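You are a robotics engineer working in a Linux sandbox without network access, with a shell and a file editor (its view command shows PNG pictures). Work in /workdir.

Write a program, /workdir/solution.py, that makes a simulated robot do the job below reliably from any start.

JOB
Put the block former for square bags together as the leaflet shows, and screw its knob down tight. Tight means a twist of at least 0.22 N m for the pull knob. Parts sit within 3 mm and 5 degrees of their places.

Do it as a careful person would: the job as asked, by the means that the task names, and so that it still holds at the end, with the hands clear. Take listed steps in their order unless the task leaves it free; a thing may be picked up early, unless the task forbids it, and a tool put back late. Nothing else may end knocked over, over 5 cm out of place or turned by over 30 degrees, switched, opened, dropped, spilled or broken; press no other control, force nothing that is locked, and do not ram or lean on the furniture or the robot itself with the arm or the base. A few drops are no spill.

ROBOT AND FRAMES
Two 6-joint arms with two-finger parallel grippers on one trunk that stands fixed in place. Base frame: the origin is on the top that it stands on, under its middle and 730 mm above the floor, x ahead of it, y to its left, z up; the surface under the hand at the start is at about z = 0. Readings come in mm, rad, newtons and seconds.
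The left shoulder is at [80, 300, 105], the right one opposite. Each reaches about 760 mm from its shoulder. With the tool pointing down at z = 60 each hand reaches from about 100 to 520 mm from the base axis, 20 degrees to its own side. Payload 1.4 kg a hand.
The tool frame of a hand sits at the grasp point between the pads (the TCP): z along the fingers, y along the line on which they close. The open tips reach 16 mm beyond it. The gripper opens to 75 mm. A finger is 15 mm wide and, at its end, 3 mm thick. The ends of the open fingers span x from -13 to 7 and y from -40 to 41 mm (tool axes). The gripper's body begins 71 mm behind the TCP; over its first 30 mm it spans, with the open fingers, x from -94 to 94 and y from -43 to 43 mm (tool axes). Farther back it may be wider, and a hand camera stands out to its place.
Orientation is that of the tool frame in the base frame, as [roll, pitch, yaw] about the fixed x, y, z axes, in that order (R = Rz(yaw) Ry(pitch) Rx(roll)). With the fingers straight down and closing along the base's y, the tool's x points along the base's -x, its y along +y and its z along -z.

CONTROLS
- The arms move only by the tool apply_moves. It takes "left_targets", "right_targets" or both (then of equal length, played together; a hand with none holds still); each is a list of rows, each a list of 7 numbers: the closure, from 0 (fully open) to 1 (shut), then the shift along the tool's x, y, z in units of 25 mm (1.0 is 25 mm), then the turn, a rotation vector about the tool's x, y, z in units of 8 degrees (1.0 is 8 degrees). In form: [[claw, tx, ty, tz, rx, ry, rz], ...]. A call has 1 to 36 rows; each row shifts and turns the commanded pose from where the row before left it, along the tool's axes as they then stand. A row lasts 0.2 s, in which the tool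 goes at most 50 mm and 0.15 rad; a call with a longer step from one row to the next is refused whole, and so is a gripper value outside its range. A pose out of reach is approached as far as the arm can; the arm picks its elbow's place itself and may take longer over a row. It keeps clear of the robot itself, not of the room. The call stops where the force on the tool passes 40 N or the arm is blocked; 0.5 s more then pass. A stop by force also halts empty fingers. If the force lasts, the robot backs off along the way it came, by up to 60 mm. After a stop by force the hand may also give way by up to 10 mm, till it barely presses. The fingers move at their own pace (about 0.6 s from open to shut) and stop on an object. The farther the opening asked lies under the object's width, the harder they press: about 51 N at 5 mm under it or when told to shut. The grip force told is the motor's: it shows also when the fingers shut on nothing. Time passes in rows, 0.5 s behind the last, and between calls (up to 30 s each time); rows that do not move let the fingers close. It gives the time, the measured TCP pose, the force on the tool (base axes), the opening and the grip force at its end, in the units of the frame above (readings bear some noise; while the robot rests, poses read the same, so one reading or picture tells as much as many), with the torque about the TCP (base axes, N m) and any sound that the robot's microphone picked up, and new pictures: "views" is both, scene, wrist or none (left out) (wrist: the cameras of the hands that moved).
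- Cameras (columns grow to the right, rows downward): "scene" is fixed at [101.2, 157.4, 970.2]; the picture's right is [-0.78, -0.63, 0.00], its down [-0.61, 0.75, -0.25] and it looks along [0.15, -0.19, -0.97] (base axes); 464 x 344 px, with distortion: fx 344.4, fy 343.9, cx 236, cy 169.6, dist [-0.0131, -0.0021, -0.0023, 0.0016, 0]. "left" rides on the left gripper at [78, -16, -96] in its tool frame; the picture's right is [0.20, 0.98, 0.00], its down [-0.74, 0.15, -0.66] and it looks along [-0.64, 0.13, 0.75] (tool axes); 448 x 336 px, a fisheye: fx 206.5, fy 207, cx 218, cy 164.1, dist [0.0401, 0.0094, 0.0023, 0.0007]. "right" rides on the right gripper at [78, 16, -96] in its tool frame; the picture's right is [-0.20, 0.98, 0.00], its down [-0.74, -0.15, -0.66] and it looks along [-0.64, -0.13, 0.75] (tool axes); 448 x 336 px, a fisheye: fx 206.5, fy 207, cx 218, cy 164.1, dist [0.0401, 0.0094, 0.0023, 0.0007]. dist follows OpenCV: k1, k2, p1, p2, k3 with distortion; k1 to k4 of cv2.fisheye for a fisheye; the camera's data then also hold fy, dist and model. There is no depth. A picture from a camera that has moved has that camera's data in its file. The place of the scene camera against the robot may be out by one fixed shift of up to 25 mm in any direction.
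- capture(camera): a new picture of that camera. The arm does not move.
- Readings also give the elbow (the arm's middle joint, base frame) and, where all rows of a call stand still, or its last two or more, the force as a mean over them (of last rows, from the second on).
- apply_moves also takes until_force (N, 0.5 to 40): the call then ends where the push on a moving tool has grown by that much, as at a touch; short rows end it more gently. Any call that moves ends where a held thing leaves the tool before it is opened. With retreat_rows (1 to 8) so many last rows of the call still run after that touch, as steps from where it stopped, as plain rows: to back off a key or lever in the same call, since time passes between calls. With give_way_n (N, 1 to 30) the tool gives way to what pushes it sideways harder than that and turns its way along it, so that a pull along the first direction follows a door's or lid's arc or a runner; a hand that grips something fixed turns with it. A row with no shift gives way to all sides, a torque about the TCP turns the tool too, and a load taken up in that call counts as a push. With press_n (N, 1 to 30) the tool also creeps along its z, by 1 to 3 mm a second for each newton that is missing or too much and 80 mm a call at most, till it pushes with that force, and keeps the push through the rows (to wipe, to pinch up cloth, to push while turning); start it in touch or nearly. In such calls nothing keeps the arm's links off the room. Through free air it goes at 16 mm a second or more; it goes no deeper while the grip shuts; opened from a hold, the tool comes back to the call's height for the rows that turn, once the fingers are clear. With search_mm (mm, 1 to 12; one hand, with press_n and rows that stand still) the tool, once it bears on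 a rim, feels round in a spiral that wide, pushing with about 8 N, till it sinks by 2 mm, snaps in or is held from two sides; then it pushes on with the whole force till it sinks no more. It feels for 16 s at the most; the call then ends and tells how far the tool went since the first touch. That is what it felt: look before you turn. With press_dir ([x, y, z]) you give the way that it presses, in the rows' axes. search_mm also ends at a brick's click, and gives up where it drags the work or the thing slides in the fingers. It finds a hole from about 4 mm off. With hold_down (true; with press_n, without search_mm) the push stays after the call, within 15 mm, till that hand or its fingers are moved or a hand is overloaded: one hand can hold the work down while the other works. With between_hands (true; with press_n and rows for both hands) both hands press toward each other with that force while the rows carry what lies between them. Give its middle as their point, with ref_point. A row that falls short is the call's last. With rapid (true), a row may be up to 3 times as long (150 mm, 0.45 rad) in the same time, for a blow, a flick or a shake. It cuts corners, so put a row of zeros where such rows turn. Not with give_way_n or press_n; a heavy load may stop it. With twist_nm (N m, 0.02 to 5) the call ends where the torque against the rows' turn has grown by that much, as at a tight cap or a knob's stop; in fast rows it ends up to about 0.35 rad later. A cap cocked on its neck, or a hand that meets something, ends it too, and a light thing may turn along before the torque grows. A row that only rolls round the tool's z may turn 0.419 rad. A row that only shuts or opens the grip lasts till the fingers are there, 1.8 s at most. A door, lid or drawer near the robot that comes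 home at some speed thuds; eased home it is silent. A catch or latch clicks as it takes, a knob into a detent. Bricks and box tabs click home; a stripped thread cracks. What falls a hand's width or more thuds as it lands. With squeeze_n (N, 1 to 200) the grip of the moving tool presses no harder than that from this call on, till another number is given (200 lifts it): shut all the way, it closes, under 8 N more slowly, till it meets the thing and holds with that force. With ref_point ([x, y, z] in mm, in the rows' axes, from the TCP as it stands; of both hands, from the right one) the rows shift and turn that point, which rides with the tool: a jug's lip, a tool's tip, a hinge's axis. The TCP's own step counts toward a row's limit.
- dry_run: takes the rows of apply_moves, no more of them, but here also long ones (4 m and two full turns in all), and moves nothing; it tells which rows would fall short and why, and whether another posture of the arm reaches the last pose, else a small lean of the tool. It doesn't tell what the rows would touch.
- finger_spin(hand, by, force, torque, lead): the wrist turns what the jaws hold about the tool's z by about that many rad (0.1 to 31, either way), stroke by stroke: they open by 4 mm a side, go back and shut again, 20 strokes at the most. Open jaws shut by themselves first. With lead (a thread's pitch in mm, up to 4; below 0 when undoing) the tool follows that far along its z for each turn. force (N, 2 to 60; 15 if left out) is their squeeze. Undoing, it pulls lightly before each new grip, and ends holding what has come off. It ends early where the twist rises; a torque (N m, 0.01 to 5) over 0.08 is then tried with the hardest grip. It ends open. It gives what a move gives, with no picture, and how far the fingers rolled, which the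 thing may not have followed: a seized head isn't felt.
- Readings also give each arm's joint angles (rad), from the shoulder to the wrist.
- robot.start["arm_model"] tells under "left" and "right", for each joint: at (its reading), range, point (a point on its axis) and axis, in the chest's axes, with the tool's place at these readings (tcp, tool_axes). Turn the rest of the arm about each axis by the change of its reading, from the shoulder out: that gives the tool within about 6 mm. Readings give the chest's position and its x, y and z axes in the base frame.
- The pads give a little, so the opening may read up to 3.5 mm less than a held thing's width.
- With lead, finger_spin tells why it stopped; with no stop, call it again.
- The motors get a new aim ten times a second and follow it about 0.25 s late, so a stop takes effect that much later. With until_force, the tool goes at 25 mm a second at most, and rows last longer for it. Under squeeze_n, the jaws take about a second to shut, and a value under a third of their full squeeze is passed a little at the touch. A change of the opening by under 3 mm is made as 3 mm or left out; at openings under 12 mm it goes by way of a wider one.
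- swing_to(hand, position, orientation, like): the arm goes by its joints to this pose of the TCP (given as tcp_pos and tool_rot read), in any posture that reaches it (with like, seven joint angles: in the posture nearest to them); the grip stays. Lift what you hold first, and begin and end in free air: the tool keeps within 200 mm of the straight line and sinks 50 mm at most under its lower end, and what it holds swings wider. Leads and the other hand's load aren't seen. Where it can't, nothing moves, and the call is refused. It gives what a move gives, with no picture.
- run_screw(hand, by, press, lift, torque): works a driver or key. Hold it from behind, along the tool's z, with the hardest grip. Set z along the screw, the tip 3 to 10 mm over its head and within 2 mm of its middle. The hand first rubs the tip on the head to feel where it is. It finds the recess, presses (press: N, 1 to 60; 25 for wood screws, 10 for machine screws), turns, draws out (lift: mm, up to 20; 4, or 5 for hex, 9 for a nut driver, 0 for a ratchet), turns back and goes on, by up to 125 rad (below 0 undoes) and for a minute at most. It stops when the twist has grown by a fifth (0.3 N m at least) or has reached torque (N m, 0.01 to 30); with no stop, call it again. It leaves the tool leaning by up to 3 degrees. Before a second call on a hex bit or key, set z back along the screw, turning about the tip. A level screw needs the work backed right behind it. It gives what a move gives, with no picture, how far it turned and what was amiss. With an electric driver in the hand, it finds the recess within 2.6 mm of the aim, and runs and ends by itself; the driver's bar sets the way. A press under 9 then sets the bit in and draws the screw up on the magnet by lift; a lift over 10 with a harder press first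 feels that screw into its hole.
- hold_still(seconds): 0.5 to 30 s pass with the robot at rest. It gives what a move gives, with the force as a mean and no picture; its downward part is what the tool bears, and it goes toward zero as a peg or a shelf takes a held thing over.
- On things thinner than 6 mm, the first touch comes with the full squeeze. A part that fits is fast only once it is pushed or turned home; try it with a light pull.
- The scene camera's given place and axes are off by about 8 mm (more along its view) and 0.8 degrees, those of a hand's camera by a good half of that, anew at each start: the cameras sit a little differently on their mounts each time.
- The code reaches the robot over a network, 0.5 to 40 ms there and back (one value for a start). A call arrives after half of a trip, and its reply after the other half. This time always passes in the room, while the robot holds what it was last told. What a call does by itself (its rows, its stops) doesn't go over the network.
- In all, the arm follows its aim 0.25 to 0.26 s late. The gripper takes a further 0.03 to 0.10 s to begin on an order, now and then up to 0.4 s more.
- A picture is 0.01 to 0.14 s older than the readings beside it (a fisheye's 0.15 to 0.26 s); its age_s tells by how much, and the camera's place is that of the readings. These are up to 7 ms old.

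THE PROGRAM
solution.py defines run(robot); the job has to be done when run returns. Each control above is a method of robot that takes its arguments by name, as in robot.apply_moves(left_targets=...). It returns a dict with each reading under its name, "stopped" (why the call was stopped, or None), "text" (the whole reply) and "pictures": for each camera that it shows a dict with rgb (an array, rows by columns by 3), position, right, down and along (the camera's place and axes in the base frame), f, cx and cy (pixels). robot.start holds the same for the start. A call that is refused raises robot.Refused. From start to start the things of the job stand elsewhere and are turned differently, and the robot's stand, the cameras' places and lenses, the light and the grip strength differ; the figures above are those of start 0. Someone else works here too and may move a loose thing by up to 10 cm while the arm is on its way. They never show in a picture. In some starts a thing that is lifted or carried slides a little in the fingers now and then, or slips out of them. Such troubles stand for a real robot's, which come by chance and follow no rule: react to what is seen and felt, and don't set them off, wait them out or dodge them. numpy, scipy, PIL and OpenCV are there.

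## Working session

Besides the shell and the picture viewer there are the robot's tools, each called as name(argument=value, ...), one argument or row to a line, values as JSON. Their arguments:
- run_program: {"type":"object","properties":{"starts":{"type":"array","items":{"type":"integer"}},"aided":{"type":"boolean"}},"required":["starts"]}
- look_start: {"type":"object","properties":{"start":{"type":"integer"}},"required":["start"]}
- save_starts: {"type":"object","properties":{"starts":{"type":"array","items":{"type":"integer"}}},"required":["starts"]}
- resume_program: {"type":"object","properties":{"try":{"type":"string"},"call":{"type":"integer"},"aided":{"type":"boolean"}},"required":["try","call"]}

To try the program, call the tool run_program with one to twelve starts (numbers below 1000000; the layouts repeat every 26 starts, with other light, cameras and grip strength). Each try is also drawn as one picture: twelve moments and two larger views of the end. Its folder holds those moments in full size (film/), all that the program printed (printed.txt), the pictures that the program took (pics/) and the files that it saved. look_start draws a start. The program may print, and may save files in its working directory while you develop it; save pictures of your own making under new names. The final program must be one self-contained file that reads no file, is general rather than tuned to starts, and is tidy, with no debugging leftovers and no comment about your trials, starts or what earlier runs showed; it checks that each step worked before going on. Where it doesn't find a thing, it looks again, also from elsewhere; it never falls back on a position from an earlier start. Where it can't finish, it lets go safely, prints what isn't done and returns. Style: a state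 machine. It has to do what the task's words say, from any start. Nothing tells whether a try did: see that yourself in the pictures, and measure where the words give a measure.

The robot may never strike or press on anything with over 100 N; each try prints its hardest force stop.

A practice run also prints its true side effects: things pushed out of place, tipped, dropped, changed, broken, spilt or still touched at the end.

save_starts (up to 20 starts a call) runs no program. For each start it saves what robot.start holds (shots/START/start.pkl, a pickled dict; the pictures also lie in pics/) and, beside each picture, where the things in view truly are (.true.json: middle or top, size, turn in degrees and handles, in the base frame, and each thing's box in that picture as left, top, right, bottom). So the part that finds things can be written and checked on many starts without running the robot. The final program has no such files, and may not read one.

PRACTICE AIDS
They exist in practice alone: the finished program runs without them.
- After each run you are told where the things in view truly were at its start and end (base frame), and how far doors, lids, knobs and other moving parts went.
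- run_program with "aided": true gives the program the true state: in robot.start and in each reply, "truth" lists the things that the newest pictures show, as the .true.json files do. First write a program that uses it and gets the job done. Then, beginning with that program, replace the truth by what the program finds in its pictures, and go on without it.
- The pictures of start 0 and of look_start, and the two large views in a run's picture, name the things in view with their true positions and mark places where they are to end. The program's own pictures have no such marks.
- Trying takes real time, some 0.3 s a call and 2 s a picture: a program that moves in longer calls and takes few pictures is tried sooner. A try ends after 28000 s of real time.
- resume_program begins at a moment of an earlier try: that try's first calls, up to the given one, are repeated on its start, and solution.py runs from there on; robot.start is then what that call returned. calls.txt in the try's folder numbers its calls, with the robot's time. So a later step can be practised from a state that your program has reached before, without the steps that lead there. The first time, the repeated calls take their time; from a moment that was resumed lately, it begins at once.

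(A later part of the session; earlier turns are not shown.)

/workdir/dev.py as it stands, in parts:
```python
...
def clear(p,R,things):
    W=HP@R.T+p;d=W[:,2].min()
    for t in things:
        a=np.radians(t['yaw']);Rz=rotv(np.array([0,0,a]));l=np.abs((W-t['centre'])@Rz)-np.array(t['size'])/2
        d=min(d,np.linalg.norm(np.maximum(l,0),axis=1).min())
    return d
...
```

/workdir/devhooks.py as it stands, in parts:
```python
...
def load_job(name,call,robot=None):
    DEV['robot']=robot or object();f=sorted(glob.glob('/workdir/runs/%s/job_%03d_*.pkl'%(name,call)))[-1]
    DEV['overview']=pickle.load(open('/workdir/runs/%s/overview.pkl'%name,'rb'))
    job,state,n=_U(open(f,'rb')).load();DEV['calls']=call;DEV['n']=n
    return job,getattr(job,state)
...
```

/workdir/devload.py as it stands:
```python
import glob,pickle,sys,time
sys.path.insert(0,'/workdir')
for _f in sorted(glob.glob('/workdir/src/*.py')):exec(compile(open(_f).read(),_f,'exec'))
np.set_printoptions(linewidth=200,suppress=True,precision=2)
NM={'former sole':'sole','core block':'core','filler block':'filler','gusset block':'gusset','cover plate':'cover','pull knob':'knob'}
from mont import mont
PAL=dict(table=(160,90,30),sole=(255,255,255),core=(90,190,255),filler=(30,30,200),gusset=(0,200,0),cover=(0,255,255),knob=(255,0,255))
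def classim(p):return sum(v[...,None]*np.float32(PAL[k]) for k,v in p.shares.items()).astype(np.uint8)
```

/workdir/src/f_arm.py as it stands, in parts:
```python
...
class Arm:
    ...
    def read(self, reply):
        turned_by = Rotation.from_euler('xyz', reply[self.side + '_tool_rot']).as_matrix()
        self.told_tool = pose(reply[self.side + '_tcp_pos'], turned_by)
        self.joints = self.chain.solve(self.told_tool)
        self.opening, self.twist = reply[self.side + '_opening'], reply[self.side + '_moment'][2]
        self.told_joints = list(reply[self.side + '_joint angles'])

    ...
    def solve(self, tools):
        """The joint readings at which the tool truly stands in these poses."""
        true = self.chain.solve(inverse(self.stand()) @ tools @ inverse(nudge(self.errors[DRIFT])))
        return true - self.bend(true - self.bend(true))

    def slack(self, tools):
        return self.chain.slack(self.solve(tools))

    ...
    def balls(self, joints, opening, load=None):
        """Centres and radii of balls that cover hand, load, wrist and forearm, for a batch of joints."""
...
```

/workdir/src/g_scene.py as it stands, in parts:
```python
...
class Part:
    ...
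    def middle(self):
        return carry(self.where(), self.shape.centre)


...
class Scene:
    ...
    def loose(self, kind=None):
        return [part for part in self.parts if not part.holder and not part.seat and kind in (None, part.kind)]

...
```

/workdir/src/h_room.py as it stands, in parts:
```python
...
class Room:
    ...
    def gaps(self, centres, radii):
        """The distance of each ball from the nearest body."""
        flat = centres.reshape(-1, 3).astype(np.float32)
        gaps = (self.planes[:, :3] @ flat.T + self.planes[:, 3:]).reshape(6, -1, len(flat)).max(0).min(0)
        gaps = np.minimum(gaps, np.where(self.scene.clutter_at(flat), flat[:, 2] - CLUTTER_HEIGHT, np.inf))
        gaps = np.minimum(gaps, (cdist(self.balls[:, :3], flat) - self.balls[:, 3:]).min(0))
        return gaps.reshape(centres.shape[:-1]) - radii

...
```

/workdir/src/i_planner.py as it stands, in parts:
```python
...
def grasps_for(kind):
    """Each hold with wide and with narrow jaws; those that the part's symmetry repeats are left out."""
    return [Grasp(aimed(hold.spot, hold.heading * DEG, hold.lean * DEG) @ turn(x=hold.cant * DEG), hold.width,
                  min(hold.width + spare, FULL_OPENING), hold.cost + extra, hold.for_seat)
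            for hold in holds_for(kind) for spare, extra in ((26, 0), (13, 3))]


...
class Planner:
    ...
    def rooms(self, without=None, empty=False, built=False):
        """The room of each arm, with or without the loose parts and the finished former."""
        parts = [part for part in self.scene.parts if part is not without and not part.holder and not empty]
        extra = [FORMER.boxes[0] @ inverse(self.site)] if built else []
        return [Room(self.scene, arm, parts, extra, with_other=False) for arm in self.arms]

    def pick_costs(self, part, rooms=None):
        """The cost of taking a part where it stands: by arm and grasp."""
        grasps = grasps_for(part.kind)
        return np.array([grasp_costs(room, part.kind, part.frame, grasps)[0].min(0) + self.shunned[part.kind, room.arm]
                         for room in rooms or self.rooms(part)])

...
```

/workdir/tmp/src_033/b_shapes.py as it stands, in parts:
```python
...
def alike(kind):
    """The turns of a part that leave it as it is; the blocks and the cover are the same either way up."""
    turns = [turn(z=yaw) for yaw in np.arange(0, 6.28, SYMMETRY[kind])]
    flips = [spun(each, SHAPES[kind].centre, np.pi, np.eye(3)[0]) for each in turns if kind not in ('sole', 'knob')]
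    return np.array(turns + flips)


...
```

View /workdir/tmp/m.png

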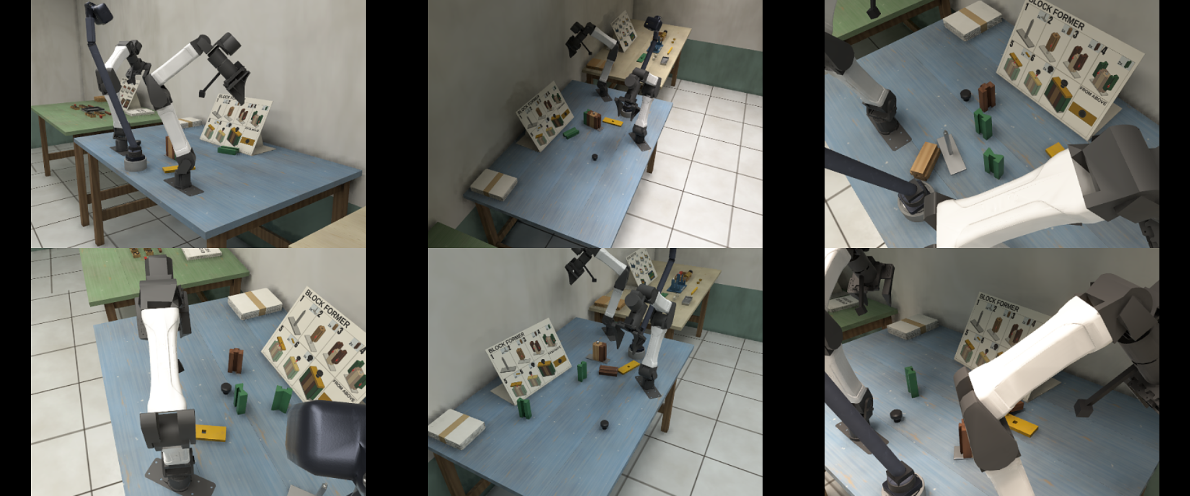

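```bash
cd /workdir && export OMP_NUM_THREADS=1; sed -n '/^SYMMETRY/,/^Seat = /p' src/b_shapes.py; cat > tmp/x.py <<'E'
exec(open('/workdir/devload.py').read());exec(open('/workdir/devhooks.py').read())
def say(*a):pass
P=builtins.print
for run,c,kind in(('036_start115',390,'gusset'),('036_start121',422,'gusset'),('036_start119',91,'core'),('036_start116',236,'core')):
    job,st=load_job(run,c);sc=job.scene;pl=job.planner;pl.shunned.clear()
    part=sc.loose(kind)[0];P(run,part.middle().round(),'up',part.frame[2,:3].round(1),'len',part.frame[:2,2].round(2),'picks',np.isfinite(pl.pick_costs(part)).sum(1))
    G=grasps_for(kind)
    for room in pl.rooms(part):
        arm=room.arm;T=((part.frame@alike(kind))[:,None]@np.array([g.tool for g in G[1::2]])).reshape(-1,4,4);op=np.tile([g.opening for g in G[1::2]],len(alike(kind)))
        o=[]
        for t,w in zip(T,op):
            if t[2,2]<-.2 and arm.slack(t)>0.04:
                c_,r=arm.balls(arm.solve(t)[None],w);g=room.gaps(c_,r)[0];o.append('l%.0f g%.0f(%d) low%.0f'%(np.degrees(np.arccos(-t[2,2])),g.min(),g.argmin(),(c_[0,:,2]-r).min()))
        P('  ',arm.side,o[:12])
E
python3 tmp/x.py | cut -c1-330
```

```text
SYMMETRY = {'sole': np.pi, 'core': np.pi, 'filler': 2 * np.pi, 'gusset': 2 * np.pi, 'cover': np.pi, 'knob': np.pi / 6}


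# The directions in a part that point down when it stands, or lies fallen, on the table
UNDERSIDES = {'sole': [-UP, (0, 0.985, 0.174)], 'core': [-UP, (0, 1, 0), (1, 0, 0), (0.874, 0.486, 0)],
              'filler': [-UP, (0, 1, 0), (1, 0, 0), (-1, 0, 0)], 'gusset': [-UP, (0, 1, 0), (1, 0, 0), (-1, 0, 0)],
              'cover': [-UP], 'knob': [-UP, UP, (0.966, 0.259, 0), (0.884, 0.237, -0.403)]}


@functools.lru_cache(maxsize=None)
def alike(kind):
    """The turns of a part that leave it as it is; the blocks and the cover are the same either way up."""
    turns = [turn(z=yaw) for yaw in np.arange(0, 6.28, SYMMETRY[kind])]
    flips = [spun(each, SHAPES[kind].centre, np.pi, np.eye(3)[0]) for each in turns if kind not in ('sole', 'knob')]
    return np.array(turns + flips)


def laid(kind, frame, underside):
    """A pose, tipped about the part's middle and lowered until that side rests on the table."""
    shape, down = SHAPES[kind], frame[:3, :3] @ underside
    axis = np.cross(down, -UP) + (1e-9, 0, 0)
    frame = spun(frame, carry(frame, shape.centre), np.arctan2(length(axis), -down[2]), axis / length(axis))
    return shift(z=-carry(frame, np.vstack(shape.corners))[:, 2].min()) @ frame


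def at_rest(kind, frame):
    """The nearest pose in which a part can rest on the table."""
    undersides = np.vstack([alike(kind)[:, :3, :3] @ underside for underside in UNDERSIDES[kind]])
    return laid(kind, frame, undersides[(undersides @ frame[2, :3]).argmin()])


@functools.lru_cache(maxsize=None)
def resting_poses(kind, spacing):
    """For each way to rest, standing first: the poses round the origin, so many degrees apart."""
    result = []
    for underside in UNDERSIDES[kind]:
        frame = laid(kind, pose(-SHAPES[kind].centre), underside)
        repeats = np.sum(alike(kind)[:, :3, :3] @ underside @ underside > 0.99)
        result.append(np.array([turn(z=yaw * DEG) @ frame for yaw in np.arange(0, 360 / repeats, spacing)]))
    return result


def is_standing(kind, frame):
    return (frame @ alike(kind))[:, 2, 2].max() > 0.95


def most_like(kind, frame, model):
    """Of the poses that a part's symmetry makes equal, the one turned most like the model."""
    return max(frame @ alike(kind), key=lambda option: (option[:3, :3] * model[:3, :3]).sum())


# The leaflet is a tent whose printed face looks toward its -y
LEAFLET_FRONT, LEAFLET_RIDGE, LEAFLET_HALF = np.array([0, -96.0, 0]), np.array([0, 38.0, 265]), 210.0
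LEAFLET_YELLOW = [(-149, 89), (-49, 73), (51, 111), (150, 69)]
LEAFLET = Shape([[np.add(point, (x, 0, 0)) for x in (-LEAFLET_HALF, LEAFLET_HALF)
                  for point in (LEAFLET_FRONT, LEAFLET_RIDGE, -LEAFLET_FRONT)]])

# Where each part belongs on the sole, in the leaflet's order: the seat that it fits onto, how far
# it slides from first touch to its seat, and its play there (mm along, across and up; degrees)
Seat = collections.namedtuple('Seat', 'kind place anchor slide play')
036_start115 [499. -67.  13.] up [-1.  0.  0.] len [ 0.41 -0.91] picks [0 0]
   left ['l35 g-36(2) low5', 'l26 g-37(2) low5', 'l75 g-44(2) low-71']
   right []
036_start121 [453.  72.  13.] up [ 1.  0. -0.] len [0.95 0.32] picks [0 0]
   left ['l0 g-24(30) low5', 'l75 g-51(69) low-65', 'l55 g-48(64) low-20', 'l45 g-48(69) low-0', 'l35 g-32(64) low4', 'l35 g-30(68) low4', 'l26 g-23(50) low4', 'l26 g-31(68) low4', 'l18 g-33(68) low4', 'l20 g-19(30) low4', 'l0 g-24(30) low5']
   right ['l75 g-51(69) low-64', 'l35 g-35(68) low6', 'l26 g-33(68) low5', 'l18 g-30(68) low5']
036_start119 [73. 88. 25.] up [-0. -1.  0.] len [-0.83 -0.56] picks [0 0]
   left ['l45 g-60(59) low6', 'l35 g-54(59) low8', 'l26 g-55(55) low7', 'l18 g-49(69) low8', 'l20 g-67(71) low8', 'l0 g-52(70) low9', 'l0 g-34(68) low9', 'l55 g-8(70) low-14', 'l55 g-10(21) low-9', 'l45 g-3(43) low6', 'l45 g-11(22) low10', 'l35 g-4(43) low8']
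   right ['l55 g-57(63) low-13', 'l55 g-52(60) low-9', 'l45 g-60(59) low7', 'l45 g-60(71) low10', 'l35 g-53(59) low9', 'l35 g-67(71) low9', 'l26 g-54(55) low8', 'l26 g-57(72) low9', 'l18 g-51(71) low8', 'l18 g-42(72) low9', 'l20 g-61(71) low8', 'l20 g-40(68) low9']
036_start116 [ 62. -46.  25.] up [-0. -1.  0.] len [-0.5  -0.87] picks [0 0]
   left ['l20 g-53(74) low8', 'l0 g-41(72) low9', 'l55 g-31(26) low-9', 'l45 g-33(26) low9', 'l35 g-34(26) low8', 'l26 g-34(26) low8', 'l18 g-34(26) low8', 'l20 g-39(46) low8', 'l0 g-41(72) low9']
   right ['l55 g-56(51) low-14', 'l55 g-51(68) low-9', 'l45 g-36(51) low6', 'l45 g-32(2) low10', 'l35 g-33(2) low9', 'l26 g-34(2) low8', 'l18 g-46(70) low8', 'l20 g-38(22) low8', 'l0 g-36(23) low9', 'l26 g-34(0) low8', 'l18 g-34(0) low8', 'l20 g-34(0) low8']
```

```bash
cd /workdir && ls && wc -l src/*.py && cat tmp/dev_stub.py && cat tmp/exp.py | head -60
```

```text
__pycache__
cam.py
dev.py
devhooks.py
devload.py
kin.py
kinfit.py
kinfit2.py
meas.py
meas2.py
mont.py
pics
runs
shapes_dev.py
shots
solution.py
src
start0
t_kin.py
tmp
tri.py
    91 src/a_geometry.py
   259 src/b_shapes.py
    97 src/c_kinematics.py
   227 src/d_vision.py
    39 src/e_belief.py
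   251 src/f_arm.py
   529 src/g_scene.py
   106 src/h_room.py
   252 src/i_planner.py
   564 src/j_job.py
  2415 total
exec(open('/workdir/devload.py').read())
exec(open('/workdir/devhooks.py').read())
exec(open('/workdir/tmp/exp.py').read())
_rng=np.random.default_rng(int(time.time()*1000)%100000+os.getpid())
_grasp=Job.grasp
def grasp(self):
    r=_grasp(self)
    DEV['drop']=DEV.get('drops',0)<4 and _rng.random()<0.4
    return r
Job.grasp=grasp
_send2=Arm.send
def send(self,rows,**k):
    if DEV.get('drop') and self.load is not None and len(rows)>6:
        DEV['drop']=False;DEV['drops']=DEV.get('drops',0)+1
        n=int(_rng.integers(3,min(len(rows)-2,13)));c=max(0,1-(JOB.move.grasp.width+9)/FULL_OPENING)
        rows=rows[:n]+[[c]+r[1:] for r in rows[n:n+3]]
        _send2(self,rows);say('>> INJECTED drop of',self.load.kind,'at',self.load.middle().round())
        self.command,self.in_step=self.told_tool,False
        raise Stopped('dropped')
    return _send2(self,rows,**k)
Arm.send=send
_step2=Job.step
def step(self,state):
    def wrapped():
        try:return state()
        except (ValueError,LookupError,cv2.error):
            import traceback;say('CRASH caught',traceback.format_exc().replace('\n',' | ')[-290:]);raise
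    wrapped.__name__=state.__name__
    return _step2(self,state if state==self.abandon else wrapped)
Job.step=step
```

```bash
cd /workdir && cat src/a_geometry.py src/b_shapes.py
```

```text
import collections
import functools
import itertools

import cv2
import numpy as np
from scipy.sparse.csgraph import dijkstra
from scipy.spatial import ConvexHull
from scipy.spatial.distance import cdist
from scipy.spatial.transform import Rotation

# ----------------------------------------------------------------------------
# Rigid poses, as 4 x 4 matrices in mm
# ----------------------------------------------------------------------------
DEG = np.pi / 180
UP = np.array([0.0, 0.0, 1.0])


def rotation(vector):
    angle = np.sqrt(vector[0] ** 2 + vector[1] ** 2 + vector[2] ** 2)
    if angle < 1e-12:
        return np.eye(3)
    x, y, z = np.asarray(vector) / angle
    cross = np.array([[0, -z, y], [z, 0, -x], [-y, x, 0]])
    return np.eye(3) + np.sin(angle) * cross + (1 - np.cos(angle)) * cross @ cross


def rotation_vector(matrix):
    axis = 0.5 * np.array([matrix[2, 1] - matrix[1, 2], matrix[0, 2] - matrix[2, 0],
                           matrix[1, 0] - matrix[0, 1]])
    sine, cosine = np.sqrt(axis @ axis), 0.5 * (np.trace(matrix) - 1)
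    if cosine < -0.99:
        return Rotation.from_matrix(matrix).as_rotvec()
    return axis if sine < 1e-9 else axis * np.arctan2(sine, cosine) / sine


def pose(position=(0, 0, 0), matrix=None):
    result = np.eye(4)
    result[:3, 3] = position
    if matrix is not None:
        result[:3, :3] = matrix
    return result


def shift(x=0.0, y=0.0, z=0.0):
    return pose((x, y, z))


def turn(x=0.0, y=0.0, z=0.0):
    return pose(matrix=rotation((x, y, z)))


def upright(x, y, yaw, z=0.0):
    return pose((x, y, z), rotation((0, 0, yaw)))


def inverse(frame):
    return pose(-frame[:3, :3].T @ frame[:3, 3], frame[:3, :3].T)


def carry(frame, points):
    """Points taken into a frame, or one point into each of several frames."""
    return np.asarray(points) @ frame[..., :3, :3].swapaxes(-1, -2) + frame[..., :3, 3]


def nudge(step):
    """The pose of a small step: three shifts, then a rotation vector."""
    return pose(step[:3], rotation(step[3:]))


def step_between(first, second):
    """The step, in the axes of the first pose, that leads to the second."""
    relative = inverse(first) @ second
    return np.r_[relative[:3, 3], rotation_vector(relative[:3, :3])]


def yaw_of(frame):
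    return np.arctan2(frame[1, 0], frame[0, 0])


def wrap(angle, period=2 * np.pi):
    return (angle + period / 2) % period - period / 2


def length(vector):
    return float(np.linalg.norm(vector))


def spun(frame, centre, angle, axis=UP):
    """The pose after a turn about an axis through a point."""
    return pose(centre) @ pose(matrix=rotation(angle * axis)) @ pose(-centre) @ frame
# ----------------------------------------------------------------------------
# Shapes: convex pieces to hide things behind, and edges to match in pictures
# ----------------------------------------------------------------------------
def box(low, high):
    """The six planes (outward normal, offset) that bound a box."""
    return np.c_[np.vstack([np.eye(3), -np.eye(3)]), np.r_[-np.asarray(high), low]]


class Shape:
    def __init__(self, pieces, edges=(), spacing=3.0, outline_only=False, boxy=True, contrast=9.0):
        self.outline_only, self.contrast = outline_only, contrast
        self.corners = [np.asarray(piece, float) for piece in pieces]
        self.planes = [np.unique(ConvexHull(c).equations.round(5), axis=0) for c in self.corners]
        every = np.vstack(self.corners)
        self.low, self.high = every.min(0), every.max(0)
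        self.boxes = [box(piece.min(0), piece.max(0)) for piece in ([every] if boxy else self.corners)]
        hull = every[ConvexHull(every).vertices]
        self.skeleton = np.unique(((hull[:, None] + hull[None]) / 2).reshape(-1, 3), axis=0) if len(hull) < 30 else hull
        self.centre = (self.low + self.high) / 2
        self.radius = length(self.high - self.low) / 2
        self.edges = np.asarray(edges, float).reshape(-1, 2, 3)
        points, along, owner = [], [], []
        for index, (start, end) in enumerate(self.edges):
            size = length(end - start)
            count = max(1, round(size / spacing))
            for fraction in (np.arange(count) + 0.5) / count:
                points.append(start + fraction * (end - start))
                along.append((end - start) / size)
                owner.append(index)
        self.points, self.along, self.owner = np.array(points), np.array(along), np.array(owner)

    def entry(self, eye, rays, grow=0.0):
        """Where each ray from the eye enters the shape, in ray lengths (inf: never)."""
        nearest = np.full(len(rays), np.inf)
        for planes in self.planes:
            gap = planes[:, :3] @ eye + planes[:, 3] - grow
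            rate = (planes[:, :3] / -(gap[:, None] + 1e-9)) @ rays.T
            facing = gap > 0
            enter = rate[facing].min(0, initial=1e9)
            hit = (enter > 0) & (enter > rate[~facing].max(0, initial=0))
            nearest[hit] = np.minimum(nearest[hit], 1 / enter[hit])
        return nearest


def at_height(outline, z):
    return [(x, y, z) for x, y in outline]


def prism(outline, bottom, top):
    return at_height(outline, bottom) + at_height(outline, top)


def loop(points, closed=True):
    return list(zip(points, points[1:] + points[:1] if closed else points[1:]))


def risers(outline, bottom, top):
    return list(zip(at_height(outline, bottom), at_height(outline, top)))


def rectangle(x0, x1, y0, y1):
    return [(x0, y0), (x1, y0), (x1, y1), (x0, y1)]


def square(half):
    return rectangle(-half, half, -half, half)


def circle(radius, sides=16):
    return [(radius * np.cos(a), radius * np.sin(a)) for a in np.arange(sides) * 2 * np.pi / sides]


def mirrored(outline):
    return [(x, -y) for x, y in outline]


def prism_edges(outline, bottom, top):
    return loop(at_height(outline, bottom)) + loop(at_height(outline, top)) + risers(outline, bottom, top)


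def pierced_slab(half_x, half_y, half_hole, bottom, top):
    """The pieces of a slab with a square hole through its middle."""
    return [prism(outline, bottom, top) for outline in (
        rectangle(-half_x, -half_hole, -half_y, half_y), rectangle(half_hole, half_x, -half_y, half_y),
        rectangle(-half_x, half_x, -half_y, -half_hole), rectangle(-half_x, half_x, half_hole, half_y))]


def turned(profile, sides):
    """Pieces and edges of a many-sided body, from (radius, height) pairs."""
    rings = [at_height(circle(radius, sides), z) for radius, z in profile]
    edges = [edge for ring in rings for edge in loop(ring)]
    return [sum(rings, [])], edges + [edge for low, high in zip(rings, rings[1:]) for edge in zip(low, high)]


# ----------------------------------------------------------------------------
# The parts of the block former: z up from the foot, x along the row of blocks
# ----------------------------------------------------------------------------
BLOCK_HEIGHT, HALF_WIDTH, HALF_LENGTH = 100.0, 25.0, 69.6
PLATE_HEIGHT, COVER_HEIGHT, STUD_TOP = 6.0, 12.0, 125.0


def tongue(face, side):
    """The piece and the edges of a dovetail tongue with tapered ends."""
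    def outline(neck, wide, depth):
        return [(face, -neck), (face + side * depth, -wide), (face + side * depth, wide), (face, neck)]
    full, end = outline(7.0, 10.6, 8.0), outline(5.1, 8.6, 6.1)
    rings = [at_height(end, 0), at_height(full, 6), at_height(full, BLOCK_HEIGHT - 6), at_height(end, BLOCK_HEIGHT)]
    edges = [edge for ring in rings for edge in loop(ring, False)]
    return sum(rings, []), edges + [edge for low, high in zip(rings, rings[1:]) for edge in zip(low, high)]


def cheeks(face):
    """Half the outline of a grooved face, from its corner inward, and the pieces beside the groove."""
    half = [(face, HALF_WIDTH), (face, 7.8), (face + 8.5, 11.3)]
    cheek = half + [(face + 8.5, HALF_WIDTH)]
    return half, [prism(outline, 0, BLOCK_HEIGHT) for outline in (cheek, mirrored(cheek))]


def core_shape():
    (front, front_edges), (back, back_edges) = tongue(19, 1), tongue(-19, -1)
    edges = front_edges + back_edges + risers(rectangle(-19, 19, -HALF_WIDTH, HALF_WIDTH), 0, BLOCK_HEIGHT)
    side = [(19, 5.1), (19, HALF_WIDTH), (-19, HALF_WIDTH), (-19, 5.1)]
    for z in (0, BLOCK_HEIGHT):
        edges += loop(at_height(side, z), False) + loop(at_height(mirrored(side), z), False)
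        edges += loop(at_height(square(6.6), z))
    return Shape(pierced_slab(19, HALF_WIDTH, 6.6, 0, BLOCK_HEIGHT) + [front, back], edges)


def filler_shape():
    (nose, edges), (groove, pieces) = tongue(8, 1), cheeks(-16)
    half = [(8, 5.1), (8, HALF_WIDTH)] + groove
    for z in (0, BLOCK_HEIGHT):
        edges += loop(at_height(half + mirrored(half)[::-1], z), False)
    edges += risers(half[1:] + mirrored(half[1:]), 0, BLOCK_HEIGHT)
    return Shape(pieces + [nose, prism(rectangle(-7.5, 8, -HALF_WIDTH, HALF_WIDTH), 0, BLOCK_HEIGHT)], edges)


def gusset_shape():
    groove, pieces = cheeks(-13)
    half = [(13, 19), (13, HALF_WIDTH)] + groove
    wing = [(-4.5, 0), (4, 0), (13, 19), (13, HALF_WIDTH), (-4.5, HALF_WIDTH)]
    pieces += [prism(outline, 0, BLOCK_HEIGHT) for outline in (wing, mirrored(wing))]
    return Shape(pieces, prism_edges([(4, 0)] + half + mirrored(half)[::-1], 0, BLOCK_HEIGHT))


def cover_shape():
    edges = prism_edges(rectangle(-HALF_LENGTH, HALF_LENGTH, -HALF_WIDTH, HALF_WIDTH), 0, COVER_HEIGHT)
    edges += loop(at_height(square(6.7), 0)) + loop(at_height(square(6.7), COVER_HEIGHT))
    return Shape(pierced_slab(HALF_LENGTH, HALF_WIDTH, 6.7, 0, COVER_HEIGHT), edges)


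def sole_shape():
    plate = rectangle(-HALF_LENGTH, HALF_LENGTH, -HALF_WIDTH, HALF_WIDTH)
    tip = at_height(square(3.8), 115.7)
    pieces = [prism(plate, 0, PLATE_HEIGHT), prism(square(6), PLATE_HEIGHT, 112.7) + tip,
              prism(circle(4, 8), 115.7, STUD_TOP)]
    edges = prism_edges(plate, 0, PLATE_HEIGHT) + prism_edges(square(6), PLATE_HEIGHT, 112.7)
    return Shape(pieces, edges, boxy=False, contrast=5.5)


def knob_shape():
    neck, neck_edges = turned([(11, 0), (11, 13)], 16)
    head, head_edges = turned([(11, 13), (19, 18), (19, 30.5), (15.3, 35)], 12)
    return Shape(neck + head, neck_edges + head_edges, outline_only=True)


# ----------------------------------------------------------------------------
# The hand, in the tool frame
# ----------------------------------------------------------------------------
FULL_OPENING = 75.0
FINGER_FRONT = [(5.8, 2.8, 15.7), (6.2, 5.1, 1.5), (7.1, 7.1, -13.5), (8.3, 14.2, -33.5), (9, 24, -56), (9, 24, -65)]
FINGER_BACK = [(-5.8, 0.7, 16.4), (-19.1, 0.7, 1.2), (-29, 0.7, -13.5), (-41, 0.7, -33.5), (-60, 0.7, -56),
               (-88, 0.7, -65)]


@functools.lru_cache(maxsize=None)
def hand_shape(opening):
    """The fingers and their carriage; the edges are the outline of the fingers' ends."""
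    pieces, edges = [prism(rectangle(-94, 10, -52, 52), -92, -65)], []
    for side in (1, -1):
        front, back = [[(x, side * (y + opening / 2), z) for x, y, z in line] for line in (FINGER_FRONT, FINGER_BACK)]
        inner = [(x - 1.2, b[1], z + 0.7) for (x, _, z), b in zip(front, back)]
        pieces += [front[a:b] + back[a:b] + inner[a:b] for a, b in ((0, 2), (1, 3), (2, 4), (3, 6))]
        edges += loop(front[3::-1] + inner[:1] + back[:3], False)
    return Shape(pieces, edges, spacing=2.0)


SHAPES = {'sole': sole_shape(), 'core': core_shape(), 'filler': filler_shape(), 'gusset': gusset_shape(),
          'cover': cover_shape(), 'knob': knob_shape()}
FORMER = Shape([prism(rectangle(-HALF_LENGTH, HALF_LENGTH, -HALF_WIDTH, HALF_WIDTH), 0, STUD_TOP)])
SYMMETRY = {'sole': np.pi, 'core': np.pi, 'filler': 2 * np.pi, 'gusset': 2 * np.pi, 'cover': np.pi, 'knob': np.pi / 6}


# The directions in a part that point down when it stands, or lies fallen, on the table
UNDERSIDES = {'sole': [-UP, (0, 0.985, 0.174)], 'core': [-UP, (0, 1, 0), (1, 0, 0), (0.874, 0.486, 0)],
              'filler': [-UP, (0, 1, 0), (1, 0, 0), (-1, 0, 0)], 'gusset': [-UP, (0, 1, 0), (1, 0, 0), (-1, 0, 0)],
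              'cover': [-UP], 'knob': [-UP, UP, (0.966, 0.259, 0), (0.884, 0.237, -0.403)]}


@functools.lru_cache(maxsize=None)
def alike(kind):
    """The turns of a part that leave it as it is; the blocks and the cover are the same either way up."""
    turns = [turn(z=yaw) for yaw in np.arange(0, 6.28, SYMMETRY[kind])]
    flips = [spun(each, SHAPES[kind].centre, np.pi, np.eye(3)[0]) for each in turns if kind not in ('sole', 'knob')]
    return np.array(turns + flips)


def laid(kind, frame, underside):
    """A pose, tipped about the part's middle and lowered until that side rests on the table."""
    shape, down = SHAPES[kind], frame[:3, :3] @ underside
    axis = np.cross(down, -UP) + (1e-9, 0, 0)
    frame = spun(frame, carry(frame, shape.centre), np.arctan2(length(axis), -down[2]), axis / length(axis))
    return shift(z=-carry(frame, np.vstack(shape.corners))[:, 2].min()) @ frame


def at_rest(kind, frame):
    """The nearest pose in which a part can rest on the table."""
    undersides = np.vstack([alike(kind)[:, :3, :3] @ underside for underside in UNDERSIDES[kind]])
    return laid(kind, frame, undersides[(undersides @ frame[2, :3]).argmin()])


@functools.lru_cache(maxsize=None)
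def resting_poses(kind, spacing):
    """For each way to rest, standing first: the poses round the origin, so many degrees apart."""
    result = []
    for underside in UNDERSIDES[kind]:
        frame = laid(kind, pose(-SHAPES[kind].centre), underside)
        repeats = np.sum(alike(kind)[:, :3, :3] @ underside @ underside > 0.99)
        result.append(np.array([turn(z=yaw * DEG) @ frame for yaw in np.arange(0, 360 / repeats, spacing)]))
    return result


def is_standing(kind, frame):
    return (frame @ alike(kind))[:, 2, 2].max() > 0.95


def most_like(kind, frame, model):
    """Of the poses that a part's symmetry makes equal, the one turned most like the model."""
    return max(frame @ alike(kind), key=lambda option: (option[:3, :3] * model[:3, :3]).sum())


# The leaflet is a tent whose printed face looks toward its -y
LEAFLET_FRONT, LEAFLET_RIDGE, LEAFLET_HALF = np.array([0, -96.0, 0]), np.array([0, 38.0, 265]), 210.0
LEAFLET_YELLOW = [(-149, 89), (-49, 73), (51, 111), (150, 69)]
LEAFLET = Shape([[np.add(point, (x, 0, 0)) for x in (-LEAFLET_HALF, LEAFLET_HALF)
                  for point in (LEAFLET_FRONT, LEAFLET_RIDGE, -LEAFLET_FRONT)]])

# Where each part belongs on the sole, in the leaflet's order: the seat that it fits onto, how far
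# it slides from first touch to its seat, and its play there (mm along, across and up; degrees)
Seat = collections.namedtuple('Seat', 'kind place anchor slide play')
SEATS = {
    'sole': Seat('sole', np.eye(4), None, 0.0, None),
    'core': Seat('core', shift(z=PLATE_HEIGHT), 'sole', STUD_TOP - PLATE_HEIGHT, (0.5, 0.5, 0.2, 2.5)),
    'first filler': Seat('filler', upright(35.5, 0, 0, PLATE_HEIGHT), 'core', BLOCK_HEIGHT, (0.6, 0.6, 0.2, 1.5)),
    'second filler': Seat('filler', upright(-35.5, 0, np.pi, PLATE_HEIGHT), 'core', BLOCK_HEIGHT, (0.6, 0.6, 0.2, 1.5)),
    'first gusset': Seat('gusset', upright(57, 0, 0, PLATE_HEIGHT), 'first filler', BLOCK_HEIGHT, (0.6, 0.6, 0.2, 1.5)),
    'second gusset': Seat('gusset', upright(-57, 0, np.pi, PLATE_HEIGHT), 'second filler', BLOCK_HEIGHT, (0.6, 0.6, 0.2, 1.5)),
    'cover': Seat('cover', shift(z=PLATE_HEIGHT + BLOCK_HEIGHT), 'core', 19.0, (0.7, 0.7, 0.2, 2.5)),
    'knob': Seat('knob', shift(z=PLATE_HEIGHT + BLOCK_HEIGHT + COVER_HEIGHT), 'cover', 7.0, (0.7, 0.7, 3.0, 10.0))}
```

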